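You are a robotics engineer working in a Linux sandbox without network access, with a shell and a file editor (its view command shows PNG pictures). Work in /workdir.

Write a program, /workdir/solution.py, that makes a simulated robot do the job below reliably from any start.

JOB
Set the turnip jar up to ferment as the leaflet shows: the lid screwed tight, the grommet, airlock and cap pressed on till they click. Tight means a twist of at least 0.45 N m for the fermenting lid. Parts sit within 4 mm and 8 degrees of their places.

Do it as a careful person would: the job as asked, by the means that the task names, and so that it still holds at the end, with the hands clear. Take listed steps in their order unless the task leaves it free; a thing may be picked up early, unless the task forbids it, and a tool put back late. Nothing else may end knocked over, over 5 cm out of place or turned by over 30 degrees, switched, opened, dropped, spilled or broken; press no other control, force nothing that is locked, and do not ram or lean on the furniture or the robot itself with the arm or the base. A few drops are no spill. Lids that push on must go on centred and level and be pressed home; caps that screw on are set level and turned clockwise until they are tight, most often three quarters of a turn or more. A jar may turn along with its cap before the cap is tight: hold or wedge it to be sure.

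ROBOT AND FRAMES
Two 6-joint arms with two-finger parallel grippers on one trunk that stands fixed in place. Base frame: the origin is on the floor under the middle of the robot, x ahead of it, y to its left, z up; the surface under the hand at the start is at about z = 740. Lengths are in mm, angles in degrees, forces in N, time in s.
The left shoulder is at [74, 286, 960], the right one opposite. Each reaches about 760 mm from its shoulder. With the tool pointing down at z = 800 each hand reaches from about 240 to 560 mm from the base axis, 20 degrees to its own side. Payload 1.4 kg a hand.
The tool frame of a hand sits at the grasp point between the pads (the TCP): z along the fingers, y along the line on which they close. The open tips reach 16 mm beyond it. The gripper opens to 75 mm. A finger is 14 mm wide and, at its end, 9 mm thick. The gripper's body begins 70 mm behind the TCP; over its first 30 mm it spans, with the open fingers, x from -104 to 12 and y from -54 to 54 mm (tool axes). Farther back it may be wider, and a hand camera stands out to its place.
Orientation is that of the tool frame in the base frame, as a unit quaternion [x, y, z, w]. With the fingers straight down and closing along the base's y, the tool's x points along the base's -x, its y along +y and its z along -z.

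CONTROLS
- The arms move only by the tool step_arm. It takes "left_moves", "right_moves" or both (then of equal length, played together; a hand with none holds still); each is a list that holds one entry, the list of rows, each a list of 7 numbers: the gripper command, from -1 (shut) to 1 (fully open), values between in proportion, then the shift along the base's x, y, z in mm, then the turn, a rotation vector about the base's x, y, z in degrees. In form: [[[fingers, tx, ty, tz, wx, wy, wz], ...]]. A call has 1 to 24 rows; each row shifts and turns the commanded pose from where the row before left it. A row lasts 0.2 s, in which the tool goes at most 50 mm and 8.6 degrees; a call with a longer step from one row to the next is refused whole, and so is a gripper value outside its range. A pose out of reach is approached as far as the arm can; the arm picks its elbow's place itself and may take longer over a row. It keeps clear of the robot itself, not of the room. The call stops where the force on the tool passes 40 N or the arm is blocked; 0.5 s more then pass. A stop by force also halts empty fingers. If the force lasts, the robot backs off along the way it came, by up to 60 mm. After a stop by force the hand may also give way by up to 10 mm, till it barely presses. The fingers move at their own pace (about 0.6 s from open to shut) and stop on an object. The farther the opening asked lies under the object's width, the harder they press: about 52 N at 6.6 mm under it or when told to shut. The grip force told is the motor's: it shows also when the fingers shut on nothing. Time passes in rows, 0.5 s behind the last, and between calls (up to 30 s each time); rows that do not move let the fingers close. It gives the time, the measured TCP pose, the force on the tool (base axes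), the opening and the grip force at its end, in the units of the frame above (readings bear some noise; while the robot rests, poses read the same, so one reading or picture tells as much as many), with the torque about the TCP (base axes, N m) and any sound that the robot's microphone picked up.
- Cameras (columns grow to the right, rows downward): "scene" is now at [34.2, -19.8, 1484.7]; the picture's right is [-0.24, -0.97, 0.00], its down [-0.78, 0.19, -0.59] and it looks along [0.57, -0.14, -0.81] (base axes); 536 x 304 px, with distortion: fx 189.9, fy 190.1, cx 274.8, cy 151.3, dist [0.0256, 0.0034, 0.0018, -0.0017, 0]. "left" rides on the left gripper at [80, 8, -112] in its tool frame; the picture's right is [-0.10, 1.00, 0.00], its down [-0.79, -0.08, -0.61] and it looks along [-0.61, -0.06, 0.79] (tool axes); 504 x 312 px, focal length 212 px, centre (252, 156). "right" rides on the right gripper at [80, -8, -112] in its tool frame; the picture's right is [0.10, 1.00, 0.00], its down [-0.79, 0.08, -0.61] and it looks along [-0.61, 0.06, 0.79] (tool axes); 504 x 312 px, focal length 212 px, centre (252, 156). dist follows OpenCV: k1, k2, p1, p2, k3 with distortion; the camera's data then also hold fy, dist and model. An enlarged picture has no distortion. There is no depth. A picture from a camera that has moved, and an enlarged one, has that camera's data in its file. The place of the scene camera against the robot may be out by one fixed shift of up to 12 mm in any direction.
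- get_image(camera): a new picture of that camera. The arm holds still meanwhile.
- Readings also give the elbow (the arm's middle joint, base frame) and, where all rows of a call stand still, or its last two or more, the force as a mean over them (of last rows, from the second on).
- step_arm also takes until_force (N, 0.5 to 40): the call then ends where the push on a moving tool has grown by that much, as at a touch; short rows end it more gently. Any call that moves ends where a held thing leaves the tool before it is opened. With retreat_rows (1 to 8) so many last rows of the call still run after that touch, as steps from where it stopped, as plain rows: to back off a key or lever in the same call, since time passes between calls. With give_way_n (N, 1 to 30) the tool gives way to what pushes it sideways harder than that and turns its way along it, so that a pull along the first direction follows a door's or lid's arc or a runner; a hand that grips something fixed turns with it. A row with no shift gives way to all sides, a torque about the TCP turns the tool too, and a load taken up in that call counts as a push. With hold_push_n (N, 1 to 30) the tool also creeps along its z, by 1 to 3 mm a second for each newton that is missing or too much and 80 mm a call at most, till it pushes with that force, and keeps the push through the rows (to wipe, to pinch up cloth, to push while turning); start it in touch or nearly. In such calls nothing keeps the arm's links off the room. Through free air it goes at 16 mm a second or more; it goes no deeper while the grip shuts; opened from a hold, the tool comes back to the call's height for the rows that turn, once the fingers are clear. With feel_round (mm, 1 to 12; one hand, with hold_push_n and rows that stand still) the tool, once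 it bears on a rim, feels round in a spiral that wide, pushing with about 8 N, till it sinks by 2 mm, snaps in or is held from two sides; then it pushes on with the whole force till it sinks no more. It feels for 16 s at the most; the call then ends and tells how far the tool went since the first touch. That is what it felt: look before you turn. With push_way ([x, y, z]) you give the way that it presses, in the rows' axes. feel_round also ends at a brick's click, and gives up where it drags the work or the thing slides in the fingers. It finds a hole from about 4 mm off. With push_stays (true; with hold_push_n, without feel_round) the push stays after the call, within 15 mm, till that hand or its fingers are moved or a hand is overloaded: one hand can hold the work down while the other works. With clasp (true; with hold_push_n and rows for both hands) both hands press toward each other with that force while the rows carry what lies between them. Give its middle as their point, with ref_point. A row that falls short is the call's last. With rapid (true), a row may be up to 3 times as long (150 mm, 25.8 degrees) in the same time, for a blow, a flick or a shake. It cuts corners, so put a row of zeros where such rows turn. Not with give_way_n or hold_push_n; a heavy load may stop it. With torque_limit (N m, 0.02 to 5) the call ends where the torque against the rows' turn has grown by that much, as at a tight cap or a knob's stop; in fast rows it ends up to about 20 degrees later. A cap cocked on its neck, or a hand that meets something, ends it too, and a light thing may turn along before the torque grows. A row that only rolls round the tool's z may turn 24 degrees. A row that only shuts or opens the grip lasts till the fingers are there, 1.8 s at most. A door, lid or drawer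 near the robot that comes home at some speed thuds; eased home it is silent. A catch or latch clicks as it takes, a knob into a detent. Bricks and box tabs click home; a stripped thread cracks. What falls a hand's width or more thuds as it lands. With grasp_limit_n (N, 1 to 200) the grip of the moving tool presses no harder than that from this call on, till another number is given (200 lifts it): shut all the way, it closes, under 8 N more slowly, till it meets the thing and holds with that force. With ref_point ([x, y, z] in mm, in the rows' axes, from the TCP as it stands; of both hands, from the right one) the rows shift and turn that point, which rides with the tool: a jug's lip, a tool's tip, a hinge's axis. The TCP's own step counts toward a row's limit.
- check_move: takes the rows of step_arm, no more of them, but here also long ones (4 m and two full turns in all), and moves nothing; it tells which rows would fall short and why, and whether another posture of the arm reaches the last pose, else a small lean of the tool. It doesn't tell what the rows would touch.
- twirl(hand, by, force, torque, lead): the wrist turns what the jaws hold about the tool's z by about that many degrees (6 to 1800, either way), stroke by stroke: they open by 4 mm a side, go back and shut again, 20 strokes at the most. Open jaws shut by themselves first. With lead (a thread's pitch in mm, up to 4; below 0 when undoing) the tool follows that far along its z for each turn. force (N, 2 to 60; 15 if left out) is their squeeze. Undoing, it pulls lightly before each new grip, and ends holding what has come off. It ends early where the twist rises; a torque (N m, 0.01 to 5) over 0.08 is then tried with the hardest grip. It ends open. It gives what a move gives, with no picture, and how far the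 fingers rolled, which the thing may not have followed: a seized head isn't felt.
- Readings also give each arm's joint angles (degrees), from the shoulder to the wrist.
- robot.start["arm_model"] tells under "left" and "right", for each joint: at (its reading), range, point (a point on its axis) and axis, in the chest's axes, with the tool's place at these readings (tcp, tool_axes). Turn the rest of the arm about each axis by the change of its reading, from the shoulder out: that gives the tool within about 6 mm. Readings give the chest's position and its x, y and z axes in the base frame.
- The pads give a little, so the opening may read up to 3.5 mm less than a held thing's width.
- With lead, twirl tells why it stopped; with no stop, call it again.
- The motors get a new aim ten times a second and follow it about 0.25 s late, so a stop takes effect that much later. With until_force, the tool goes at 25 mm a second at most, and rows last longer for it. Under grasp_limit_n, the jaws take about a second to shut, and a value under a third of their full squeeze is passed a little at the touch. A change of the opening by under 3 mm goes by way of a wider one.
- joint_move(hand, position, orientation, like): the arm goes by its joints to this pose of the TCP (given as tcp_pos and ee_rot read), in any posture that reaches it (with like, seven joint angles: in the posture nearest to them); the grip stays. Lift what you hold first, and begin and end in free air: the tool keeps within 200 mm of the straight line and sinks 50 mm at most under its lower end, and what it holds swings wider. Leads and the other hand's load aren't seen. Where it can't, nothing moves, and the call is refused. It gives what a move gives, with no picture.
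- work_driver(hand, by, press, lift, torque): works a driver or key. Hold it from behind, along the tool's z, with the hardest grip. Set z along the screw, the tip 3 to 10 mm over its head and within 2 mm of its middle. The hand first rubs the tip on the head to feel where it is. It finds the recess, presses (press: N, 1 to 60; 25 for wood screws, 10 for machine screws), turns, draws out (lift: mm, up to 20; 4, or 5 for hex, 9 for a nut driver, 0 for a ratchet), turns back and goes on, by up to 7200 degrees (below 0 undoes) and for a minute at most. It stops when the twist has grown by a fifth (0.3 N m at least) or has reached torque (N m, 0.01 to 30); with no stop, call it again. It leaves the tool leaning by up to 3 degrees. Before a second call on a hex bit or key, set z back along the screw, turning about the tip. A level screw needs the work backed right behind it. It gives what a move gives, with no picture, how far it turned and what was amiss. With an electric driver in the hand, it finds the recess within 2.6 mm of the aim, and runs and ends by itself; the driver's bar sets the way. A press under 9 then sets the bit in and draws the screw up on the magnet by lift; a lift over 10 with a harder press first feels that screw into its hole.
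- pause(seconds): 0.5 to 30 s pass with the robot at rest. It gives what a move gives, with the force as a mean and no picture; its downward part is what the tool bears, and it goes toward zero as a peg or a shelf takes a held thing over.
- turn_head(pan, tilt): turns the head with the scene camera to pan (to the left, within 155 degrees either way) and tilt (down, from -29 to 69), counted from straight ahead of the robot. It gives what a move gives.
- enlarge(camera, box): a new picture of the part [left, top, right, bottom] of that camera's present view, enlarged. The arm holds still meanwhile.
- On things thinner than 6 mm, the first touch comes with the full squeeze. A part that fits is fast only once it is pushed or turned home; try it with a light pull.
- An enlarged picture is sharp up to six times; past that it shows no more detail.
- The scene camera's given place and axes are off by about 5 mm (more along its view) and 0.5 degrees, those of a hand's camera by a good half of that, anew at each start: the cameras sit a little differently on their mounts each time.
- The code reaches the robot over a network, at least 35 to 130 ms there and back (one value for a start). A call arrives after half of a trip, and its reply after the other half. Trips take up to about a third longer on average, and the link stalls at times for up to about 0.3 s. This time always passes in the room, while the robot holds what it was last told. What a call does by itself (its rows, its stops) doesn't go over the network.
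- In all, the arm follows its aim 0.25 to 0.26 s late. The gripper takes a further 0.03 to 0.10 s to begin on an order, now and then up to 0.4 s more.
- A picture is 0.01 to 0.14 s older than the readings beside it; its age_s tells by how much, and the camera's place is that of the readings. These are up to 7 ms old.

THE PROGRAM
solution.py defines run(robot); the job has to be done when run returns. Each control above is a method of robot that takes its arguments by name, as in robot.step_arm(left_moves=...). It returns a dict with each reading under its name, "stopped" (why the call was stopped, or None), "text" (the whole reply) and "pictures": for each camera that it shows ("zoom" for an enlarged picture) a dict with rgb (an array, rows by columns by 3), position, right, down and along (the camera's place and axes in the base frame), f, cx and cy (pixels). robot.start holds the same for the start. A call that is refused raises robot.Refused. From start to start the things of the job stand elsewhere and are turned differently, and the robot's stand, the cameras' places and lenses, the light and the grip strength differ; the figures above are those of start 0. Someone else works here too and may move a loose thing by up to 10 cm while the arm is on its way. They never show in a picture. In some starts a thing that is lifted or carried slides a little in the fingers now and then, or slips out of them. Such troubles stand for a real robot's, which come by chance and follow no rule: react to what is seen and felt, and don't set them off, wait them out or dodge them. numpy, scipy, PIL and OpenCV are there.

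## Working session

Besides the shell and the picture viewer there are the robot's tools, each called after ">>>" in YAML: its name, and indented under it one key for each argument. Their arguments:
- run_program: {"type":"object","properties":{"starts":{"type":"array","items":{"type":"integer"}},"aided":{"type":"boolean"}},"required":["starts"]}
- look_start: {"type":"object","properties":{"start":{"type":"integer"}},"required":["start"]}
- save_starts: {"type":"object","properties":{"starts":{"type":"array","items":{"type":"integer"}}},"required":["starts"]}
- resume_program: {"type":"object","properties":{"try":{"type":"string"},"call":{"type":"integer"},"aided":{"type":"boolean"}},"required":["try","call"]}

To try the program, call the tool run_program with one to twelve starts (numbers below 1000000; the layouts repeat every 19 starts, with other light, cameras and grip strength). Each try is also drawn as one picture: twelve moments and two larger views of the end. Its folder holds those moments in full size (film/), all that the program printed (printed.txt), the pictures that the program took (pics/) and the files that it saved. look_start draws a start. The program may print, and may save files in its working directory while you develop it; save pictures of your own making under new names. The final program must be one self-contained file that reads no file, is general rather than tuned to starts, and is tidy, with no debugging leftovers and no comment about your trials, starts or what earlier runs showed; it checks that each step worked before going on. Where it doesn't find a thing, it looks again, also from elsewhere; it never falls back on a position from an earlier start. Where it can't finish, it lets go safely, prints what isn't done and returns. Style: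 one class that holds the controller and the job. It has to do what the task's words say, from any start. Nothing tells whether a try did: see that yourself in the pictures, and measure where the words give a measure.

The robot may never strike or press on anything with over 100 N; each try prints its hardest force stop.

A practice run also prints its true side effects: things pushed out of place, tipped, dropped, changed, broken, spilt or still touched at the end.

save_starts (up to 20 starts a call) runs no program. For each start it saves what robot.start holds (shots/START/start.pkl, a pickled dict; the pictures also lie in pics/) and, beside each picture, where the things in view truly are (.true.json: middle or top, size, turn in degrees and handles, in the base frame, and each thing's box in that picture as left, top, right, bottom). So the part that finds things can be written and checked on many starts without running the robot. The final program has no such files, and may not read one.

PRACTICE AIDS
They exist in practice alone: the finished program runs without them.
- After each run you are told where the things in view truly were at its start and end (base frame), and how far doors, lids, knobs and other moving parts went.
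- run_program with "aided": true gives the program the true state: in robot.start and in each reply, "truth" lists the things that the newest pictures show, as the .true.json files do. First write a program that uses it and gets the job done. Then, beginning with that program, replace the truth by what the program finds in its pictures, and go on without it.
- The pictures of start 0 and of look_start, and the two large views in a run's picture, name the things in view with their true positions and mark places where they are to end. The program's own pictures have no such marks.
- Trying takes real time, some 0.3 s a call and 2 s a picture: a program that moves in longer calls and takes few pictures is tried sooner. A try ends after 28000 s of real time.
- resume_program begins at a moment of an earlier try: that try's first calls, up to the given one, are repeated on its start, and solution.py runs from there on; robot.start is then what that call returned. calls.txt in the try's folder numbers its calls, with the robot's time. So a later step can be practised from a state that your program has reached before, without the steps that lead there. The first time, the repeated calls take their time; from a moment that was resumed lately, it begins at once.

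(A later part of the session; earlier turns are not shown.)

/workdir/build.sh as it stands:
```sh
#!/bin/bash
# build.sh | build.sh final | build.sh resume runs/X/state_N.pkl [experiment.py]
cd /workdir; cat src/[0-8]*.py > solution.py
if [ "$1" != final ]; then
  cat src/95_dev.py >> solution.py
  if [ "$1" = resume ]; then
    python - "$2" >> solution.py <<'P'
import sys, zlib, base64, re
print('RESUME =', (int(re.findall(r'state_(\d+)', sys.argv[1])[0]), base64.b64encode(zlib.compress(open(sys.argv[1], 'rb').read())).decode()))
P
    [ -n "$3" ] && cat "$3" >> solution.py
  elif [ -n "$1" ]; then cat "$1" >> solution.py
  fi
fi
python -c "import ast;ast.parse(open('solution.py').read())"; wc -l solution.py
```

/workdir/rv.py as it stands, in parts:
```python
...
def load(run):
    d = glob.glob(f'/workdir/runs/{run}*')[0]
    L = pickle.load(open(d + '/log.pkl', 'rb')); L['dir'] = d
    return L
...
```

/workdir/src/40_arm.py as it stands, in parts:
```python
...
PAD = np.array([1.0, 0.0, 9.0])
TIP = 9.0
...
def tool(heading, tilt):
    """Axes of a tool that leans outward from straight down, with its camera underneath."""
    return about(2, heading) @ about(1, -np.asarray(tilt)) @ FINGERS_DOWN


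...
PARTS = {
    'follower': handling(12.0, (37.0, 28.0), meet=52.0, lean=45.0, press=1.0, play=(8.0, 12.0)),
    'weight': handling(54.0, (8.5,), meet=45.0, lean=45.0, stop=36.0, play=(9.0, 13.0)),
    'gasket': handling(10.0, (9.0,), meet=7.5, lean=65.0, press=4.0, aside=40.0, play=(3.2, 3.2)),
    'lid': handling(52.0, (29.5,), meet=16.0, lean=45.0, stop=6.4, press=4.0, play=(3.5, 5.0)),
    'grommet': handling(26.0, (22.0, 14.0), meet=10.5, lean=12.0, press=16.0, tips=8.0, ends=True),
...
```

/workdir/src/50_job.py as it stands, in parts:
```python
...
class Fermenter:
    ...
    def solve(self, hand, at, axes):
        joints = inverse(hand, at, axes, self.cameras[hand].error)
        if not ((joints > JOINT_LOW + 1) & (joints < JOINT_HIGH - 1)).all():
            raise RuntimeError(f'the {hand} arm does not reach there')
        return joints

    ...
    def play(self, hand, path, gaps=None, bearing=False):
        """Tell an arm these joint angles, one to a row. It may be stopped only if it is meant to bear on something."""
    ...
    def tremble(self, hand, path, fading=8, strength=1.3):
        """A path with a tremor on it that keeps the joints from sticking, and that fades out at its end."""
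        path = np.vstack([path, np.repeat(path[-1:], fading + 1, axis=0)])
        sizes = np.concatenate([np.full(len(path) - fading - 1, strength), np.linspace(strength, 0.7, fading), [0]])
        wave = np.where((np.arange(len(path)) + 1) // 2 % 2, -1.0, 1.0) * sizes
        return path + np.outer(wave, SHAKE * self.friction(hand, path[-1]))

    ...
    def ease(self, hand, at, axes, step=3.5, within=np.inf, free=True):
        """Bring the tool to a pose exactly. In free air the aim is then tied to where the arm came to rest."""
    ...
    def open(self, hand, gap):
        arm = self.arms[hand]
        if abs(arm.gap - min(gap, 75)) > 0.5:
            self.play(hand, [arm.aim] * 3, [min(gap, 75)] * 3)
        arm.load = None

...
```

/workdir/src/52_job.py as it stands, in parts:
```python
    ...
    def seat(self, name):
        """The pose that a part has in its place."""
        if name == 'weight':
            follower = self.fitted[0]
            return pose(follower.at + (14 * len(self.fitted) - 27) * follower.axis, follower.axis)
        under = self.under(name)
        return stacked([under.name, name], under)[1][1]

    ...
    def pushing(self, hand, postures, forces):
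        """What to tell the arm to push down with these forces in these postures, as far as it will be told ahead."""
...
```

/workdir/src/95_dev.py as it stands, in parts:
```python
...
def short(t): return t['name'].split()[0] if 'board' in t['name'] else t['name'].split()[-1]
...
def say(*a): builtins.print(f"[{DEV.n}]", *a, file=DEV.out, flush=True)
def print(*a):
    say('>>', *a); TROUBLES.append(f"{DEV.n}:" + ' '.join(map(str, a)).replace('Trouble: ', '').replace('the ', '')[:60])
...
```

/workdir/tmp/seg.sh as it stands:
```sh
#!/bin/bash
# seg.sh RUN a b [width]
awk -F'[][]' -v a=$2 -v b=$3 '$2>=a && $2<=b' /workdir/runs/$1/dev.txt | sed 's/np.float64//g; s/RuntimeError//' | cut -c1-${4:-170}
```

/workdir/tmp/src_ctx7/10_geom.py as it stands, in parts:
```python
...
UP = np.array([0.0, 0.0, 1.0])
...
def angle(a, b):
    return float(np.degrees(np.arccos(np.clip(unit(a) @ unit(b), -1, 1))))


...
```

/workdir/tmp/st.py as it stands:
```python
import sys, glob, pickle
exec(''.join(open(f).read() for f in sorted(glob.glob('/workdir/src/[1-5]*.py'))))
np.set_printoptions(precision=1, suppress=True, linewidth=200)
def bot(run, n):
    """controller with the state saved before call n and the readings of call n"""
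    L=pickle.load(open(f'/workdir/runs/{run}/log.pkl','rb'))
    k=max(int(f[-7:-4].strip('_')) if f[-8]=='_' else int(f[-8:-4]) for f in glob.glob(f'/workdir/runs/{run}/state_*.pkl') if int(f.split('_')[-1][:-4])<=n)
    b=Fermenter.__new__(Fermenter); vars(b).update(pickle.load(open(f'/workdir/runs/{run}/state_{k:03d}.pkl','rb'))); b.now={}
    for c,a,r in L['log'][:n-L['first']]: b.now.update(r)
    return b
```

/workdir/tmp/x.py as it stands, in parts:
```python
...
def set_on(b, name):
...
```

```bash
cd /workdir; cat tmp/ed.py; cat tmp/tl.py; tmp/seg.sh 036_start55 500 640 200
```

```text
A,J,K,D='src/40_arm.py','src/50_job.py','src/52_job.py','src/95_dev.py'
def sub(f,a,b,n=1):
    s=open(f).read(); assert s.count(a)==n,(f,a[:60],s.count(a)); open(f,'w').write(s.replace(a,b))
def method(f,name,new):
    s=open(f).read(); a=s.index(f'    def {name}('); import re
    m=re.compile(r'\n(?=    def |    # ---|\ndef )').search(s,a+10); b=m.start()+1 if m else len(s)
    open(f,'w').write(s[:a]+new.strip('\n')+'\n\n'+s[b:] if s[b:b+1]!='\n' else s[:a]+new.strip('\n')+'\n\n'+s[b:])
"""tl.py RUN a b names: timeline of calls with tool poses and true places"""
exec(open('tmp/st.py').read())
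run,a,b=sys.argv[1],int(sys.argv[2]),int(sys.argv[3]); names=sys.argv[4].split(',')
P=pickle.load(open(f'runs/{run}/log.pkl','rb')); L=P['log']; B=bot(run,a)
for n in range(a,b+1):
    c,k,r=L[n-1-P['first']]; B.now.update(r)
    t=[]
    for x in r.get('truth') or []:
        nm=x['name'].split()[-1]
        if nm in names: t.append(f"{nm[:3]}{np.array(x['centre'])+(21.5*level(x['yaw']) if nm=='jar' else 0)}T{x['tilt']}y{x['yaw']:.0f}")
    if c=='step_arm':
        h='left' if 'left_moves' in k else 'right'; T=B.tool(h)
        print(n,h[0],len(k[h+'_moves'][0]),T.at,'hd%.0f t%.0f'%(heading_of(T.axes[:,2]-T.axes[:,0]),angle(T.axes[:,2],-UP)),'g',B.gap(h),np.array(r[h+'_force']),r.get('heard') or '',*t)
    elif len(sys.argv)>5: print(n,c,*t)
[503] refit cup sc0.79/0.49 [442.9 -74.2 940.7] T1.8 err[5.9 1.8 0.7] T0 y41 
[503] confirm bell sc0.97/0.56 off [-0.6 -1.3 -0.2] [442.1 -75.2 951.9] T0.4 err[6.1 1.8 0.9] T0 y-83
[503] --- step 8 cap 1053s cpu101
[509] inspect cap sc0.91/1.00 [ 382.  -199.6  751.7] T12.7 err[ 1.  -1.6 -0.3] T13 y137
[509] pick cap hd-9 right L2 a0 r0 tilt25 cost-0.9 to hd29 
[513] inspect cap sc0.92/1.00 [ 381.9 -200.   751.4] T12.9 err[ 0.9 -2.  -0.6] T13 y137
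[516] grasp cap gap 41.2 [0.7 1.2 0.8] [-0.8, -1.1, -0.5]
[518] load sc0.93/0.68 n1 gap 41.2 [1.7 0.4 9.4] phi24 [ 383.  -198.3  796.6] T14.4 err[ 2.  -1.3  0.6] T15 y136
[518] onward right L2 a0 r0 tilt25 cost1.1 to hd29 
[521] sight lid sc0.87/0.86 [439.9 -77.4 894.7] T0.3 err[ 2.9 -1.4 -0.3] T0 y-27
[524] load sc0.91/0.70 n1 gap 41.2 [2.4 0.2 9.8] phi24 [441.1 -76.4 987.8] T2.2 err[ 3.1 -1.4 -0.2] T3 y176
[525] refit cup sc0.79/0.74 [439.6 -77.  939.8] T1.1 err[ 2.6 -1.  -0.2] T0 y41 
[528]   lean 3.0 2.5 [ 0.2  0.6 -5.1] [-0.2, -0.5, -1.4] [439.4 -76.9 973. ] T1.0 err[ 2.4 -0.9 -1. ] T1 y176
[528] enter True [0.2 0.6 0.9] 9.0
[571] press_home cap high1.0 clicks 2 [('gro', 914.0, 0), ('cup', 940.0, 0), ('cap', 973.0, 2)]
[573] refit cup sc0.95/0.22 [438.9 -76.5 940.1] T0.8 err[ 1.9 -0.5  0.1] T0 y41 
[573] confirm cap sc0.93/1.00 off [1.1 0.8 0.4] [439.8 -76.1 972.8] T0.5 err[ 2.8 -0.1 -0.2] T0 y176
[573] RAISE step ('the cap has not gone home') sc0.93/1.00
[573] >> Trouble: the cap has not gone home
[576] --- step 8 cap 1178s cpu106
[586] survey cap jar [439.9 -77.4 812.8] 59.0
[588] inspect cap sc0.94/1.00 [442.  -76.2 973.6] T0.6 err[ 5.  -0.2  0.6] T0 y176
[588] pick cap hd-40 left L2 a0 r0 tilt40 cost-1.3 to hd-40 
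[592] inspect cap sc0.95/1.00 [442.1 -75.1 974.6] T0.6 err[5.1 0.9 1.6] T0 y176
[596] grasp cap gap 40.9 [ 0.2 -0.2 -5.6] [-1.4, 2.2, 0.3]
[598] load sc0.91/0.59 n1 gap 40.9 [-1.9 -0.3  5.6] phi39 [ 442.2  -74.5 1030.7] T0.0 err[6.2 0.5 0.7] T1 y177
[598] onward left L2 a0 r0 tilt40 cost0.4 to hd-40 
[600] sight lid sc0.90/0.89 [440.7 -74.5 895.7] T0.6 err[3.7 1.5 0.7] T0 y-27
[603] load sc0.84/0.58 n1 gap 40.9 [-0.8 -0.5  3.5] phi40 [439.1 -72.3 995.2] T1.1 err[5.1 2.7 2.2] T1 y177
[604] refit cup sc0.77/0.81 [442.9 -74.2 940.2] T0.7 err[5.9 1.8 0.2] T0 y41 
[608]   lean 3.0 2.5 [-1.4  1.5 -7.7] [0.7, -0.9, 1.0] [441.4 -72.4 975. ] T0.9 err[4.4 3.6 2. ] T1 y176
[608] enter True [-1.4  1.5  2.6] 9.0
[624] HEARD snap [1.0, -1.4, 0.2]
[626] press_home cap high2.6 clicks 3 [('gro', 914.0, 0), ('cup', 940.0, 0), ('cap', 973.0, 0)]
[628] refit cup sc0.95/0.14 [440.8 -75.  940.2] T0.7 err[3.8 1.  0.2] T0 y41 
[628] confirm cap sc0.94/1.00 off [-0.8 -2.3  1.4] [442.  -76.1 973.9] T0.6 err[ 5.  -0.1  0.9] T0 y177
[633] >> The jar is set up.
[633] END cpu111
```

```bash
cd /workdir; cat src/20_shapes.py; cat tmp/xlib.py; cat tmp/xp.py
```

```text
# ---------------------------------------------------------------- the parts

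def shape(outline, creases=(), gloss=0.4, tint=None):
    """A solid of revolution from its half section (radius, height), with its middle as origin.

    Creases are the corners of the section that show as edges inside the silhouette. A clear part
    has a tint: the mix of tone channels that grows where the part lies in front of something.
    """
    section = np.array(outline, float)
    height = section[:, 1].max()
    section[:, 1] -= height / 2
    return Data(section=section, creases=creases, gloss=gloss, tint=tint, clear=tint is not None, height=height,
                radius=section[:, 0].max())


SHAPES = {
    'jar': shape([(0, 0), (48, 0), (52, 4), (52, 118.5), (44, 130), (44, 150), (0, 150)], tint=(0, -1, -0.6)),
    'turnips': shape([(0, 0), (44.5, 0), (44.5, 94), (0, 94)]),
    'follower': shape([(0, 0), (36.2, 0), (37.5, 1.4), (37.5, 2.2), (6, 3.4), (6, 44.8), (3.9, 47.8), (0, 47.8)]),
    'weight': shape([(8.5, 0), (25.2, 0), (27, 1.7), (27, 11.6), (25.2, 13.8), (8.5, 13.8), (7, 12.4), (7, 1.4)],
                    (3, 4, 5, 6)),
    'gasket': shape([(35.2, 0), (38.2, 0), (38.4, 7), (45, 7), (45, 9.7), (35.2, 9.7)], (4, 5)),
    'lid': shape([(47.3, 0), (50, 0), (50, 19.8), (26, 19.8), (26, 35.8), (9, 35.8), (9, 17), (47.3, 17)],
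                 (0, 1, 2, 3, 4, 5)),
    'grommet': shape([(5.1, 0), (6.4, 0), (8.3, 2.4), (8.3, 10.5), (13, 10.5), (13, 21.3), (6.4, 21.3), (5.3, 20.2)],
                     (0, 4, 5, 6, 7)),
    'cup': shape([(0, 0), (4.4, 0), (4.8, 1.5), (4.8, 19), (16.6, 19), (17.8, 20.6), (17.8, 68), (0, 68)], (6,),
                 tint=(0, -1, -0.4)),
    'bell': shape([(9.5, 0), (10.5, 0), (10.5, 33.1), (9.6, 34), (0, 34), (0, 32), (9.5, 32)], (0, 1, 2)),
    'cap': shape([(19, 0), (21, 0), (21, 12.9), (20.1, 14), (0, 14), (0, 12), (19, 12)], (0, 1, 2)),
}

# Height of each part's middle over the jar's foot, once it is in its place.
SEATS = {'jar': 75.0, 'turnips': 53.0, 'follower': 122.0, 'weight': 109.0, 'gasket': 148.0, 'lid': 155.0,
         'grommet': 173.7, 'cup': 200.0, 'bell': 211.5, 'cap': 232.3}


def likeness(name, tone):
    """How much each pixel has the colour of a part, from 0 to 1.

    A tone is lightness, red over green and blue over green, as logs relative to the table top.
    """
    light, u, v = tone[..., 0], tone[..., 1], tone[..., 2]
    if name == 'turnips':
        return ramp(u, 0.15, 0.4) * ramp(v - 0.2 * u, -0.05, 0.05)
    if name == 'follower':
        return ramp(-u - v, 0.3, 0.6) * ramp(-u, 0.12, 0.25)
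    if name == 'weight':
        return ramp(u + 0.6 * v, 0.06, 0.13) * ramp(u, 0.58, 0.45) * ramp(v, 0.25, 0.15) * ramp(light, -0.1, -0.25)
    if name == 'gasket':
        return ramp(u, 0.25, 0.4) * ramp(v + 0.25 * u, 0.04, -0.08)
    if name == 'cap':
        return ramp(u, 0.35, 0.6) * ramp(v - 0.35 * u, 0.07, -0.03) * ramp(v + 0.25 * u, -0.03, 0.07)
    if name == 'bell':
        return ramp(v - u, 0.4, 0.75)
    if name == 'cup':
        return ramp(-u, 0.14, 0.22) * ramp(v, 0.0, 0.12) * ramp(light, -1.4, -1.1)
    if name == 'grommet':
        return ramp(light, -0.95, -1.35) * ramp(np.hypot(u + 0.1, v - 0.17), 0.45, 0.3)
    if name == 'lid':
        return ramp(np.hypot(u + 0.08, v - 0.14), 0.2, 0.12) * ramp(light, -0.9, -0.5)
    return ramp(-u - 0.6 * v, 0.0, 0.15)


def first_hit(body, origin, rays):
    """Distance along each ray to a solid of revolution, all in the solid's own frame."""
    (r0, z0), (r1, z1) = body.section.T[:, :, None], np.roll(body.section, -1, 0).T[:, :, None]
    z1 = np.where(abs(z1 - z0) < 1e-3, z0 + 1e-3, z1)
    slope = (r1 - r0) / (z1 - z0)
    here = r0 + slope * (origin[2] - z0)
    rate = slope * rays[:, 2]
    a = rays[:, 0] ** 2 + rays[:, 1] ** 2 - rate ** 2
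    b = rays[:, :2] @ origin[:2] - here * rate
    c = origin[:2] @ origin[:2] - here ** 2
    with np.errstate(invalid='ignore', divide='ignore'):
        root = np.sqrt(b * b - a * c)
        t = np.array([(-b - root) / a, (-b + root) / a])
        share = (origin[2] + t * rays[:, 2] - z0) / (z1 - z0)
        return np.where((share >= 0) & (share <= 1) & (t > 0), t, np.inf).min((0, 1))


def hits(name, at, eye, points):
    """Distance from the eye to a part along the rays through these points."""
    axes = frame(at.axis)
    return first_hit(SHAPES[name], (eye - at.at) @ axes, unit(points - eye) @ axes)


def contour(name, at, eye, spacing):
    """The edges that a part shows from the eye: points, outward directions, and which lie on its silhouette."""
    body, axes = SHAPES[name], frame(at.axis)
    eye = (eye - at.at) @ axes
    points, along, corner = [], [], []
    for i, ((r, z), (r1, z1)) in enumerate(zip(body.section, np.roll(body.section, -1, 0))):
        if r > 0:
            a = np.linspace(0, 2 * np.pi, max(10, int(2 * np.pi * r / spacing)), endpoint=False)
            points.append(np.stack([r * np.cos(a), r * np.sin(a), np.full_like(a, z)], 1))
            along.append(np.stack([-np.sin(a), np.cos(a), 0 * a], 1))
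            corner.append(np.full(len(a), i))
        if r > 0 and r1 > 0 and z1 - z > 2.5:
            cos = (r + (r1 - r) / (z1 - z) * (eye[2] - z)) / max(np.hypot(*eye[:2]), 1e-6)
            count = int(np.ceil((z1 - z) / spacing))
            share = (np.arange(count)[:, None] + 0.5) / count
            for side in (-1, 1) if abs(cos) < 1 else ():
                a = np.arctan2(eye[1], eye[0]) + side * np.arccos(cos)
                p0, p1 = np.array([[k * np.cos(a), k * np.sin(a), h] for k, h in ((r, z), (r1, z1))])
                points.append(p0 + share * (p1 - p0))
                along.append(np.tile(unit(p1 - p0), (count, 1)))
                corner.append(np.full(count, -1 - i))
    points, along, corner = np.vstack(points), np.vstack(along), np.concatenate(corner)
    out = unit(np.cross(along, points - eye))
    depth = np.linalg.norm(points - eye, axis=1)
    plus, minus = (first_hit(body, eye, unit(points + side * 0.12 * out - eye)) for side in (1, -1))
    silhouette = np.isinf(plus) != np.isinf(minus)
    out[np.isinf(minus)] *= -1
    in_view = np.maximum(plus, minus) > depth - 0.6
    step = np.maximum(plus, minus) > np.minimum(plus, minus) + 6
    crease = np.isin(corner, body.creases)
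    keep = silhouette | (crease & (in_view | body.clear)) | (step & in_view & (np.minimum(plus, minus) > depth - 5))
    return Data(points=points[keep] @ axes.T + at.at, out=out[keep] @ axes.T, silhouette=silhouette[keep],
                corner=corner[keep])


def zs(b): return ' '.join('%s%.0f' % (n[0] + n[2], z) + ('/%d' % t if t > 1 else '') for n, z, t in stackz(b))
def rep(b, tag, hand=None, at=None):
    say(tag, zs(b), *( (b.tool(hand).at - at, b.now[hand + '_force'], b.now[hand + '_moment']) if hand else ()))
def push(b, hand, at, axes, force, rows=2, wiggle=0.5):
    posture = b.solve(hand, at, axes)
    before, n = zs(b), b.snaps * 2 - b.clicks
    path = b.pushing(hand, [posture] * rows, [force] * rows)
    if rows == 4: path = path + np.outer([wiggle, -wiggle, -wiggle, 0], SHAKE * b.friction(hand, posture))
    b.play(hand, path, bearing=True)
    if zs(b) != before or n != b.snaps * 2 - b.clicks: rep(b, 'F%.0f' % force, hand, at)
def to_mouth(b, name):
    hand = b.fetch(name)
    axes = b.plan_onward(hand).axes_there
    at, axes = b.bring_over(hand, axes, PARTS[name].meet)
    return hand, at, axes
def tips_on(b, hand, name, seat, axes, gap, above):
    top = seat.at + SHAPES[name].height / 2 * UP
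    at = top + 7 * UP - axes @ PAD
    b.ease(hand, at + (above + 8) * UP, axes, 2.5)
    b.open(hand, gap)
    b.ease(hand, at + (above + 2) * UP, axes, 2.0, within=1.5)
    b.play(hand, b.tremble(hand, b.line(hand, at, axes, 1.5), 3, 1.1))
    b.arms[hand].load = Data(name=name, at=PAD - 7 * UP @ axes, axis=UP @ axes)
    rep(b, 'tips on ' + name, hand, at)
    return at
def ramp_up(b, hand, at, axes, top, stop=True):
    s = b.snaps
    for f in range(1, top + 1):
        push(b, hand, at, axes, f)
        if stop and b.snaps > s: break
    say('== down from', f)
    for f in range(f - 3, -1, -3): push(b, hand, at, axes, f)
    b.relax(hand); b.arms[hand].load = None
    b.shift(hand, 25 * UP, 0.3)
    rep(b, 'off')
def set_on(b, name):
    hand, at, axes = to_mouth(b, name)
    b.enter(hand, at, axes, PARTS[name].meet)
    high = b.height_over(hand, at)
    rep(b, 'entered', hand, at)
    b.relax(hand)
    b.open(hand, PARTS[name].width + 14)
    rep(b, 'let go')
    return hand, axes, high

def zs(b): return ' '.join('%s%.0f' % (n[0] + n[2], z) + ('/%d' % t if t > 1 else '') for n, z, t in stackz(b))
def rep(b, tag, hand=None, at=None):
    say(tag, zs(b), *( (b.tool(hand).at - at, b.now[hand + '_force'], b.now[hand + '_moment']) if hand else ()))
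def push(b, hand, at, axes, force, rows=2, wiggle=0.5):
    posture = b.solve(hand, at, axes)
    before, n = zs(b), b.snaps * 2 - b.clicks
    path = b.pushing(hand, [posture] * rows, [force] * rows)
    if rows == 4: path = path + np.outer([wiggle, -wiggle, -wiggle, 0], SHAKE * b.friction(hand, posture))
    b.play(hand, path, bearing=True)
    if zs(b) != before or n != b.snaps * 2 - b.clicks: rep(b, 'F%.0f' % force, hand, at)
def to_mouth(b, name):
    hand = b.fetch(name)
    axes = b.plan_onward(hand).axes_there
    at, axes = b.bring_over(hand, axes, PARTS[name].meet)
    return hand, at, axes
def tips_on(b, hand, name, seat, axes, gap, above):
    top = seat.at + SHAPES[name].height / 2 * UP
    at = top + 7 * UP - axes @ PAD
    b.ease(hand, at + (above + 8) * UP, axes, 2.5)
    b.open(hand, gap)
    b.ease(hand, at + (above + 2) * UP, axes, 2.0, within=1.5)
    b.play(hand, b.tremble(hand, b.line(hand, at, axes, 1.5), 3, 1.1))
    b.arms[hand].load = Data(name=name, at=PAD - 7 * UP @ axes, axis=UP @ axes)
    rep(b, 'tips on ' + name, hand, at)
    return at
def ramp_up(b, hand, at, axes, top, stop=True):
    s = b.snaps
    for f in range(1, top + 1):
        push(b, hand, at, axes, f)
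        if stop and b.snaps > s: break
    say('== down from', f)
    for f in range(f - 3, -1, -3): push(b, hand, at, axes, f)
    b.relax(hand); b.arms[hand].load = None
    b.shift(hand, 25 * UP, 0.3)
    rep(b, 'off')
def set_on(b, name):
    hand, at, axes = to_mouth(b, name)
    b.enter(hand, at, axes, PARTS[name].meet)
    high = b.height_over(hand, at)
    rep(b, 'entered', hand, at)
    b.relax(hand)
    b.open(hand, PARTS[name].width + 14)
    rep(b, 'let go')
    return hand, axes, high
def cupz(b): return [(short(x)[:3], x['centre'], x['tilt']) for x in b.now['truth'] if short(x) in ('grommet', 'cup') ]
def pull(b, hand, axes, top):
    at = b.tool(hand).at
    for f in range(1, top + 1):
        push(b, hand, at, axes, -f)
        if b.height_over(hand, at) > 10: break
    b.relax(hand); rep(b, 'pulled with %d' % f, hand, at)
def experiment(b):
    cup = b.fitted[6]
    hand, heading, tilt = b.easiest_grip(cup)
    b.park(OTHER[hand]); axes = tool(heading, tilt)
    top = cup.at + 34 * UP
    b.travel(hand, b.solve(hand, top + 45 * UP, axes))
    b.ease(hand, top + 35 * UP, axes); b.check_seat(hand, cup)
    top = cup.at + 34 * UP
    say('X lateral', cupz(b))
    b.open(hand, 75)
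    y = axes[:, 1]
    at = top - 6 * UP - axes @ PAD + (37.5 - 17.8) * y
    b.ease(hand, at - 6 * y, axes); b.ease(hand, at - 1 * y, axes, 1.0)
    posture = b.solve(hand, at, axes); clicks = b.clicks
    for f in np.arange(0.5, 9, 0.5):
        aim = posture + lean_on(hand, posture, b.cameras[hand].error, PAD - [0, 37, 0], f * y)
        b.play(hand, b.tremble(hand, np.array([aim]), 2, 0.8), bearing=True)
        say('X f%.1f' % f, (b.tool(hand).at - at) @ y, np.array(b.now[hand + '_force']) @ y, cupz(b), yaws(b)[0])
        if b.clicks < clicks: break
    b.relax(hand); b.ease(hand, at - 6 * y, axes); b.shift(hand, 30 * UP, 0.3)
    say('X vertical', cupz(b))
    at = tips_on(b, hand, 'cup', cup, axes, 27, 2)
    ramp_up(b, hand, at, axes, 24, stop=False)
    say('X pull', cupz(b))
    axes = b.take_hold(hand, cup, holds('cup')[0], heading, tilt)
    pull(b, hand, axes, 14)
    say('X end', cupz(b))
```

```bash
cd /workdir; python tmp/tl.py 036_start55 525 572 cap,cup | cut -c1-170; python tmp/tl.py 036_start55 606 626 cap | cut -c1-140
```

```text
526 r 14 [437.  -77.4 994.1] hd29 t25 g 41.2 [-0.8 -0.7 -0.9]  cup[437. -76. 940.]T0y41 cap[435. -75. 984.]T1y177
527 r 12 [437.7 -77.6 989.4] hd29 t27 g 41.2 [1.2 0.4 0.3]  cup[437. -76. 940.]T0y41 cap[436. -76. 980.]T2y177
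528 r 22 [437.6 -77.7 983.2] hd29 t25 g 41.2 [-0.2 -0.5 -1.4]  cup[437. -76. 940.]T0y41 cap[437. -76. 974.]T1y176
529 r 3 [438.1 -78.  983.6] hd29 t25 g 41.2 [ 0.3 -0.3 -1.3]  cup[437. -76. 940.]T0y41 cap[437. -76. 974.]T1y176
530 r 3 [438.2 -78.  983.8] hd29 t25 g 56.4 [ 0.1 -0.5 -1. ]  cup[437. -76. 940.]T0y41 cap[437. -76. 973.]T0y176
531 r 18 [ 436.8  -80.2 1007.7] hd29 t26 g 56.4 [1.1 1.  1.1]  cup[437. -76. 940.]T0y41 cap[437. -76. 973.]T0y176
532 r 3 [ 436.6  -80.  1007.8] hd29 t26 g 16.4 [1.6 0.4 1.4]  cup[437. -76. 940.]T0y41 cap[437. -76. 973.]T0y176
533 r 12 [ 436.2  -77.9 1003.1] hd29 t26 g 16.4 [-1.8 -1.3 -0.9]  cup[437. -76. 940.]T0y41 cap[437. -76. 973.]T0y176
534 r 8 [437.1 -78.7 998.2] hd29 t26 g 16.4 [-1.1  0.1  0.1]  cup[437. -76. 940.]T0y41 cap[437. -76. 973.]T0y176
535 r 2 [437.  -78.6 997.9] hd29 t26 g 16.4 [-1.1 -1.2  0.1]  cup[437. -76. 940.]T0y41 cap[437. -76. 973.]T0y176
536 r 2 [436.9 -78.6 997.7] hd29 t26 g 16.4 [-1.3 -0.9  0. ]  cup[437. -76. 940.]T0y41 cap[437. -76. 973.]T0y176
537 r 2 [436.3 -78.1 997.3] hd29 t25 g 16.4 [-2.5 -1.2 -1. ]  cup[437. -76. 940.]T0y41 cap[437. -76. 973.]T0y176
538 r 2 [436.8 -78.9 997.2] hd29 t26 g 16.4 [-0.6  0.3  2.8]  cup[437. -76. 940.]T0y41 cap[437. -76. 973.]T0y176
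539 r 2 [436.7 -79.1 996.9] hd29 t25 g 16.4 [-1.4 -0.6  2.9]  cup[437. -76. 940.]T0y41 cap[437. -76. 973.]T1y176
540 r 2 [436.8 -79.  996.7] hd29 t25 g 16.4 [1.1 0.3 5.2]  cup[437. -76. 940.]T0y41 cap[437. -76. 973.]T1y176
541 r 2 [436.6 -79.  996.3] hd29 t25 g 16.4 [-0.1  0.4  5.7]  cup[437. -76. 940.]T0y41 cap[437. -76. 973.]T1y176
542 r 2 [435.9 -78.6 995.7] hd29 t25 g 16.4 [2.5 1.3 8.5]  cup[437. -76. 940.]T0y41 cap[437. -76. 973.]T3y176
543 r 3 [437.  -78.1 997.7] hd29 t26 g 16.3 [-2.1 -1.   1.2]  cup[437. -76. 940.]T0y41 cap[437. -76. 974.]T2y176
544 r 13 [ 436.7  -78.9 1000.2] hd29 t25 g 16.4 [-2.4 -1.6 -2.7]  cup[437. -76. 940.]T0y41 cap[437. -76. 973.]T0y176
545 r 6 [ 437.4  -77.9 1000.6] hd29 t26 g 16.4 [-0.9 -0.7 -1.2]  cup[437. -76. 940.]T0y41 cap[437. -76. 973.]T0y176
546 r 2 [436.9 -78.8 999.5] hd29 t26 g 16.4 [3.2 2.3 2.3]  cup[437. -76. 940.]T0y41 cap[437. -76. 973.]T0y176
547 r 2 [436.6 -79.3 998.7] hd29 t25 g 16.4 [0.6 1.6 1.7]  cup[437. -76. 940.]T0y41 cap[437. -76. 973.]T0y176
548 r 2 [436.4 -79.3 998.4] hd29 t25 g 16.4 [0.  0.9 1.6]  cup[437. -76. 940.]T0y41 cap[437. -76. 973.]T0y176
549 r 2 [435.6 -78.7 997.2] hd29 t25 g 16.4 [1.5 1.5 3.7]  cup[437. -76. 940.]T0y41 cap[437. -76. 973.]T0y176
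550 r 2 [435.4 -78.7 996.8] hd29 t25 g 16.4 [-0.4  0.1  3. ]  cup[437. -76. 940.]T0y41 cap[437. -76. 973.]T1y176
551 r 2 [434.6 -78.1 996.5] hd29 t25 g 16.4 [ 0.3 -0.4  3.3]  cup[437. -76. 940.]T0y41 cap[437. -76. 973.]T1y177
552 r 2 [434.6 -78.3 996.3] hd29 t25 g 16.4 [-0.8 -0.1  3.8]  cup[437. -76. 940.]T0y41 cap[437. -76. 973.]T1y177
553 r 2 [434.8 -78.7 995.4] hd29 t25 g 16.4 [-2.8 -2.2  4.7]  cup[437. -76. 940.]T0y41 cap[437. -76. 973.]T2y177
554 r 2 [434.9 -79.2 995.4] hd29 t25 g 16.4 [0.9 0.5 6.8]  cup[437. -76. 940.]T0y41 cap[437. -76. 973.]T3y177
555 r 2 [434.6 -78.7 995. ] hd29 t25 g 16.4 [ 2.5  1.7 10.5]  cup[437. -76. 940.]T0y41 cap[437. -76. 973.]T4y177
556 r 3 [436.1 -79.1 997.6] hd29 t25 g 16.3 [-0.4 -0.2  1.9]  cup[437. -76. 940.]T0y41 cap[437. -76. 974.]T2y177
557 r 13 [ 437.2  -78.5 1003.6] hd29 t26 g 16.4 [-2.5 -1.2 -2.4]  cup[437. -76. 940.]T0y41 cap[437. -76. 973.]T0y176
558 r 8 [436.3 -77.9 998.4] hd29 t26 g 16.4 [0.6 0.1 0.7]  cup[437. -76. 940.]T0y41 cap[437. -76. 973.]T0y176
559 r 2 [436.1 -77.6 998. ] hd29 t26 g 16.4 [-0.5  0.1  1. ]  cup[437. -76. 940.]T0y41 cap[437. -76. 973.]T0y176
560 r 2 [436.2 -77.9 997.5] hd29 t25 g 16.4 [-4.2 -1.  -1.3]  cup[437. -76. 940.]T0y41 cap[437. -76. 973.]T0y176
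561 r 2 [436.1 -78.  997.3] hd29 t25 g 16.4 [-1.6 -1.4  1.5]  cup[437. -76. 940.]T0y41 cap[437. -76. 973.]T0y176
562 r 2 [435.8 -77.8 997. ] hd29 t25 g 16.4 [-2.5 -2.2  1.2]  cup[437. -76. 940.]T0y41 cap[437. -76. 973.]T0y176
563 r 2 [435.6 -78.1 996.7] hd29 t25 g 16.4 [2.4 1.1 5.3]  cup[437. -76. 940.]T0y41 cap[437. -76. 973.]T1y176
564 r 2 [435.6 -78.4 996.4] hd29 t25 g 16.4 [1.4 0.1 5.7]  cup[437. -76. 940.]T0y41 cap[437. -76. 973.]T1y176
565 r 2 [435.3 -78.2 996.1] hd29 t25 g 16.4 [-0.9 -0.9  6.5]  cup[437. -76. 940.]T0y41 cap[437. -76. 973.]T2y176
566 r 2 [434.8 -77.9 995.8] hd29 t25 g 16.4 [0.4 0.2 4.6]  cup[437. -76. 940.]T0y41 cap[437. -76. 973.]T2y176
567 r 2 [435.1 -78.9 995.3] hd29 t25 g 16.4 [-0.7 -0.1  6.7]  cup[437. -76. 940.]T0y41 cap[437. -76. 973.]T3y176
568 r 2 [434.7 -78.5 995.1] hd29 t25 g 16.4 [1.6 0.8 9.7]  cup[437. -76. 940.]T0y41 cap[437. -76. 973.]T4y176
569 r 2 [434.5 -78.3 994.5] hd29 t25 g 16.4 [0.6 0.9 9.4]  cup[437. -76. 940.]T0y41 cap[437. -76. 973.]T3y176
570 r 2 [434.5 -78.2 994.3] hd29 t25 g 16.4 [ 0.6 -0.1 10.6]  cup[437. -76. 940.]T0y41 cap[437. -76. 973.]T3y176
571 r 3 [435.8 -77.2 997.3] hd29 t26 g 16.3 [0.1 1.3 4.3]  cup[437. -76. 940.]T0y41 cap[437. -76. 973.]T2y176
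572 r 13 [ 435.6  -77.9 1038.4] hd29 t25 g 16.4 [-3.5 -4.6 -3.2]  cup[437. -76. 940.]T0y41 cap[437. -76. 973.]T0y176
606 l 12 [441.3 -72.9 987.3] hd-40 t41 g 40.9 [-0.1 -0.1 -0.8]  cap[439. -78. 983.]T2y177
607 l 13 [442.3 -73.  985.8] hd-40 t42 g 40.9 [-0.6 -0.6  1.3]  cap[440. -79. 982.]T4y176
608 l 22 [439.5 -70.1 977.2] hd-40 t39 g 40.9 [ 0.7 -0.9  1. ]  cap[437. -76. 973.]T1y176
609 l 3 [439.5 -70.4 977.7] hd-40 t40 g 40.9 [ 0.1 -1.4  0.1]  cap[437. -76. 974.]T1y176
610 l 3 [439.1 -70.9 977.8] hd-40 t40 g 56.3 [-1.8  1.9 -1.2]  cap[437. -76. 973.]T0y176
611 l 21 [ 439.4  -70.7 1007.2] hd-40 t41 g 56.3 [-0.2 -0.1  0.4]  cap[437. -76. 973.]T0y176
612 l 3 [ 439.4  -70.7 1007.3] hd-40 t41 g 16.0 [ 1.7 -1.6  0.7]  cap[437. -76. 973.]T0y176
613 l 12 [ 439.3  -70.5 1000.6] hd-40 t41 g 16.0 [-0.5  0.2 -1.1]  cap[437. -76. 973.]T0y176
614 l 7 [439.7 -72.1 998. ] hd-40 t41 g 16.0 [ 1.7 -2.5  1.5]  cap[437. -76. 973.]T0y176
615 l 2 [439.5 -72.2 997.4] hd-40 t41 g 16.0 [ 5.1 -4.4  4.6]  cap[437. -76. 973.]T0y176
616 l 2 [440.  -71.7 997. ] hd-40 t41 g 16.0 [ 3.3 -3.6  3.9]  cap[437. -76. 973.]T0y176
617 l 2 [439.9 -71.5 996.8] hd-40 t41 g 16.0 [ 3.1 -2.6  3.2]  cap[437. -76. 973.]T0y176
618 l 2 [440.1 -71.  996.5] hd-40 t41 g 16.0 [ 3.  -2.3  5.1]  cap[437. -76. 973.]T0y176
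619 l 2 [439.5 -71.4 996. ] hd-40 t41 g 16.0 [ 0.5 -1.7  4.8]  cap[437. -76. 973.]T0y176
620 l 2 [439.5 -71.2 995.7] hd-40 t41 g 16.0 [ 2.3 -2.3  6.6]  cap[437. -76. 973.]T0y176
621 l 2 [439.7 -70.9 995.3] hd-40 t41 g 16.0 [ 4.3 -3.7  8.9]  cap[437. -76. 973.]T0y176
622 l 2 [439.7 -70.8 994.9] hd-40 t41 g 16.0 [-0.5  0.4  6.3]  cap[437. -76. 973.]T0y176
623 l 3 [440.6 -71.7 997.6] hd-40 t41 g 16.0 [-3.9  2.9 -3.1]  cap[437. -76. 973.]T0y177
624 l 13 [ 439.8  -70.1 1003.7] hd-40 t41 g 16.0 [ 1.  -1.4  0.2] snap cap[437. -76. 973.]T0y177
625 l 9 [438.3 -71.  998.5] hd-40 t41 g 16.0 [ 0.7 -0.9 -0.5]  cap[437. -76. 973.]T0y177
626 l 3 [438.  -71.3 998.6] hd-40 t41 g 16.0 [ 2.7 -3.5  2.1]  cap[437. -76. 973.]T0y177
```

```bash
cd /workdir; cat tmp/st.py; cat > tmp/ps.py <<'E'
exec(open('tmp/st.py').read())
import glob,re
for run in sorted(glob.glob('runs/03[1-6]_*')):
    try: P=pickle.load(open(run+'/log.pkl','rb'))
    except Exception: continue
    L=P['log']; txt=open(run+'/dev.txt').read()
    for m in re.finditer(r'\[(\d+)\] press_home (\w+)',txt):
        n=int(m[1]); name=m[2]
        # go back to start of pressing
        k=n; seq=[]
        while True:
            c,kw,r=L[k-1-P['first']]
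            h='left' if 'left_moves' in kw else 'right'
            if c!='step_arm' or abs(r[h+'_finger_gap']-PARTS[name].tips)>3: break
            t=[x for x in r.get('truth') or [] if x['name'].split()[-1]==name]
            rows=len(kw[h+'_moves'][0])
            seq.append(('%.0f'%r[h+'_force'][2] if rows==2 else '('+str(rows)+')')+('/%d'%t[0]['tilt'] if t and t[0]['tilt']>0 and rows==2 else '')+('*' if r.get('heard') else ''))
            ax=Rotation.from_quat(r[h+'_ee_rot']).as_matrix()
            k-=1
        if seq: print(run[5:],name,'t%.0f'%angle(ax[:,2],-UP),' '.join(seq[::-1][2:]))
E
python tmp/ps.py | sort -k2,2 | cut -c1-220
```

```text
import sys, glob, pickle
exec(''.join(open(f).read() for f in sorted(glob.glob('/workdir/src/[1-5]*.py'))))
np.set_printoptions(precision=1, suppress=True, linewidth=200)
def bot(run, n):
    """controller with the state saved before call n and the readings of call n"""
    L=pickle.load(open(f'/workdir/runs/{run}/log.pkl','rb'))
    k=max(int(f[-7:-4].strip('_')) if f[-8]=='_' else int(f[-8:-4]) for f in glob.glob(f'/workdir/runs/{run}/state_*.pkl') if int(f.split('_')[-1][:-4])<=n)
    b=Fermenter.__new__(Fermenter); vars(b).update(pickle.load(open(f'/workdir/runs/{run}/state_{k:03d}.pkl','rb'))); b.now={}
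    for c,a,r in L['log'][:n-L['first']]: b.now.update(r)
    return b
031_start14 cap t38 (8) 1 4 2 4 5 6 8 6 (3) (13)* (7) (3)
031_start18 cap t26 (11) (8) 4 3/1 6/1 5/1 8/3 8/4 9/3 9/3 (3) (13) (9) 2 2 5/1 6/2 4/2 4/2 6/3 7/3 (3) (13) (7) 2 2 2 4/1 3/1 4/2 5/2 7/2 (3)
031_start18 cap t29 (11) (6) (3)
035_start4 cap t41 (7)* (3)
035_start9 cap t41 (11) (11) (6) 0 0 2 5 7 6 7 8 (3) (13) (7) -1 1 4 5 6 4 7 9 10 10 (3) (14)* (8) (3)
036_start38 cap t47 (11) (7)* (3)
036_start46 cap t51 (11) (12) (8) (3)
036_start47 cap t41 (11) (8) 0 2 2 2 4 6 7 7 (3) (13)* (7) (3)
036_start55 cap t29 (8) 0 0 -1 3 3/1 5/1 6/1 8/3 (3) (13) (6) 2 2 2 4 3/1 3/1 4/1 5/2 7/3 10/4 (3) (13) (8) 1 -1 2 1 5/1 6/1 6/2 5/2 7/3 10/4 9/3 11/3 (3)
036_start55 cap t40 (7) 5 4 3 5 5 7 9 6 (3) (13)* (9) (3)
031_start14 cup t46 (14) 0 3 3 3 3/1 4* (3)
031_start18 cup t30 (13) 0 2 2 2/1 3* (3)
031_start9 cup t29 (15) 1 2 2 1/1 4/1 4* (3)
035_start4 cup t41 (11) (13) 4/1 5/1 3/1 5/1* (3)
035_start9 cup t29 (13)* (3)
036_start38 cup t43 (14) 2 5 3 4 2* (3)
036_start46 cup t54 (12) 1 2/1 2/1 4* (3)
036_start47 cup t27 (13)* (3)
036_start55 cup t35 (12) 1 2 2 2 4 2* (3)
031_start14 grommet t31 (9) 1 0 0 2 3/1 5/3 5/3 5* (3)
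031_start18 grommet t37 (8) 0 1 2 3/2 3/2 4/3 7/4 6/4 6/4 9* (3)
031_start9 grommet t56 (9) 0 1 2 3 5 4* (3)
035_start0 grommet t39 (6) (3)
035_start9 grommet t56 (10) 1 2/1 3/1 3/2 4/2 5* (3)
036_start38 grommet t49 (10) 1 2 1 4/1 6* (3)
036_start46 grommet t50 (13) (11) (8) 2/1 1/1 2/2 5/2 5* (3)
036_start47 grommet t33 (9) 3 1 1 2 4/1 6/1 6* (3)
036_start55 grommet t38 (11) 0 0 2 3 5/1 6/3 5* (3)
```

```bash
cd /workdir; grep -n "HEARD\|enter\|lean\|press_home" runs/036_start46/dev.txt | tail -14 | cut -c1-200; for r in runs/03[1-6]_*; do grep -H "HEARD" $r/dev.txt | cut -c6-60 | tr '\n' ';' ; echo; done
```

```text
97:[282]   lean 4.0  [-1.1 -0.6 -0.8] [-1.5, -0.7, 2.8] [620.7   7.5 891. ] T0.6 err[ 2.7 -3.5  2. ] T1 y-113
110:[312] enter True [-0.3 -0.9  9. ] 16.0
111:[314]   lean 4.0  [-1.8 -0.5 -3.4] [-2.8, -1.1, 0.7] [619.1   8.1 901.7] T0.6 err[ 2.1 -2.9  0.7] T0 y155
176:[504] enter True [ 0.3 -1.   0.9] 10.5
177:[517] HEARD snap [3.9, -2.6, 5.3]
178:[518] press_home grommet high1.0 clicks 1 [('gro', 914.0, 0)]
191:[545] enter True [-0.5 -0.1  7.9] 19.0
192:[556] HEARD snap [1.2, -1.6, 3.7]
193:[557] press_home cup high7.9 clicks 2 [('gro', 914.0, 0), ('cup', 940.0, 0)]
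221:[614] HEARD pop [-2.2, -1.5, 0.2]
222:[614]   lean 3.0 2.5 [-2.9 -1.  -6.1] [-2.2, -1.5, 0.2] [610.5  -2.5 973.3] T2.3 err[ 1.5 -3.5 -0.7] T2 y64
223:[614] enter True [-2.9 -1.   1. ] 9.0
224:[619] HEARD snap [6.1, 3.7, 3.3]
225:[623] press_home cap high1.0 clicks 2 [('gro', 913.0, 0), ('cup', 940.0, 0), ('cap', 973.0, 0)]

031_start14/dev.txt:[398] HEARD snap [0.6, -0.3, 4.7];031_start14/dev.txt:[510] HEARD snap [0.8, -0.2, 3.7];031_start14/dev.txt:[633] HEARD snap [-2.1, 1.2, -2.2];
031_start18/dev.txt:[446] HEARD snap [1.6, 0.0, 8.9];031_start18/dev.txt:[484] HEARD snap [-1.2, -0.4, 3.2];031_start18/dev.txt:[622] HEARD snap [2.6, -2.6, 1.7];
031_start9/dev.txt:[399] HEARD snap [-0.8, 1.4, 4.1];031_start9/dev.txt:[448] HEARD snap [-1.2, -0.7, 4.5];031_start9/dev.txt:[458] HEARD pop, pop [3.7, 0.8, 3.0];031_start9/dev.txt:[574] HEARD snap [-2.0, -2.5, -1.4];



035_start0/dev.txt:[384] HEARD snap [-1.9, -1.4, -1.0];
035_start4/dev.txt:[622] HEARD snap [0.9, 0.3, -0.8];035_start4/dev.txt:[662] HEARD snap [3.9, 1.3, 5.4];035_start4/dev.txt:[761] HEARD snap [5.6, 2.7, 3.7];

035_start9/dev.txt:[468] HEARD snap [0.7, -1.1, 5.1];035_start9/dev.txt:[511] HEARD snap [-2.6, -1.3, -1.0];035_start9/dev.txt:[627] HEARD snap [1.3, 1.3, 0.5];
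036_start38/dev.txt:[488] HEARD snap [1.7, -0.5, 5.5];036_start38/dev.txt:[528] HEARD snap [-1.8, -0.9, 1.8];036_start38/dev.txt:[606] HEARD snap [1.1, 0.6, -0.2];
036_start46/dev.txt:[517] HEARD snap [3.9, -2.6, 5.3];036_start46/dev.txt:[556] HEARD snap [1.2, -1.6, 3.7];036_start46/dev.txt:[614] HEARD pop [-2.2, -1.5, 0.2];036_start46/dev.txt:[619] HEARD snap [6.1, 3.7, 3.3];
036_start47/dev.txt:[590] HEARD snap [1.5, 1.5, 5.6];036_start47/dev.txt:[623] HEARD snap [-4.9, -3.3, -3.5];036_start47/dev.txt:[701] HEARD snap [1.7, -0.4, -0.4];
036_start55/dev.txt:[404] HEARD snap [1.4, 1.1, 5.4];036_start55/dev.txt:[445] HEARD snap [-1.7, 0.3, 1.7];036_start55/dev.txt:[624] HEARD snap [1.0, -1.4, 0.2];
```

```bash
cd /workdir; cat > tmp/xc.py <<'E'
def capat(b): return [(x['centre'], x['tilt'], x['yaw']) for x in b.now['truth'] if short(x) == 'cap']
def experiment(b):
    hand, axes, high = set_on(b, 'cap')
    name = 'cap'
    at = b.seat(name).at + (7 + TIP) * UP - axes @ PAD
    b.ease(hand, at + 8 * UP, axes, 2.5)
    b.open(hand, 16)
    posture = b.solve(hand, at, axes)
    b.ease(hand, at + 6 * UP, axes, 2.0, within=1.5)
    s = b.snaps
    say('X start', capat(b), b.tool(hand).at - at)
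    for f in (1, 2, 3, 4, 3, 2):
        b.play(hand, b.pushing(hand, [posture] * 2, [f] * 2), bearing=True)
        say('X static', f, capat(b), b.tool(hand).at - at, b.now[hand + '_force'])
        if b.snaps > s: return
    for f in (3, 3, 3, 2, 2, 2, 1, 1, 1, 0.5, 0.5, 0, 0, 5, 5, 8, 8):
        b.play(hand, b.tremble(hand, b.pushing(hand, [posture] * 4, [f] * 4), 3, 1.3), bearing=True)
        say('X shake', f, capat(b), b.tool(hand).at - at, b.now[hand + '_force'])
        if b.snaps > s: return
E
cat tmp/xlib.py tmp/xc.py > tmp/x.py; ./build.sh resume runs/036_start55/state_503.pkl tmp/x.py
```

```text
2438 solution.py
```

>>> resume_program:
  try: "036_start55"
  call: 503
  aided: true

```text
start 55: the program ran to its end; ended at 1171 s after 56 calls; force stops 0; side effects: pj cap is still touched; picture: runs/041_start55/film.png
truly, at the start (base frame, mm): turnip jar middle [450.0, -57.0, 815.0], turned -119.0 degrees; pickle follower middle [448.0, 100.0, 772.0], turned 2.0 degrees; stoneware weight middle [415.0, 192.0, 755.0], turned 171.0 degrees; stoneware weight middle [558.0, 330.0, 752.0], turned -44.0 degrees; jar gasket middle [596.0, 138.0, 761.0], turned -86.0 degrees; airlock bell middle [681.0, -396.0, 750.0], turned -96.0 degrees; fermenting lid middle [615.0, -151.0, 763.0], turned 152.0 degrees; airlock cup middle [375.0, -390.0, 774.0], turned 0.0 degrees; airlock cap middle [381.0, -198.0, 752.0], turned 137.0 degrees; grey fermenting board middle [526.0, -305.0, 754.0], turned -90.0 degrees; white fermenting board middle [537.0, 189.0, 748.0], turned -86.0 degrees
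truly, at the end (base frame, mm): turnip jar middle [449.0, -58.0, 815.0], turned -122.0 degrees; pickle follower middle [437.0, -78.0, 862.0], turned -24.0 degrees; stoneware weight middle [437.0, -78.0, 849.0], turned 145.0 degrees; stoneware weight middle [437.0, -78.0, 863.0], turned -170.0 degrees; airlock bell middle [436.0, -76.0, 951.0], turned -89.0 degrees; fermenting lid middle [438.0, -76.0, 895.0], turned -28.0 degrees; lid grommet middle [438.0, -76.0, 913.0], turned 84.0 degrees; airlock cup middle [438.0, -76.0, 940.0], turned 39.0 degrees; airlock cap middle [438.0, -76.0, 973.0], turned 148.0 degrees; grey fermenting board middle [526.0, -305.0, 754.0], turned -90.0 degrees; white fermenting board middle [537.0, 189.0, 748.0], turned -86.0 degrees; fermenting leaflet middle [837.0, -72.0, 873.0], turned -83.0 degrees
```

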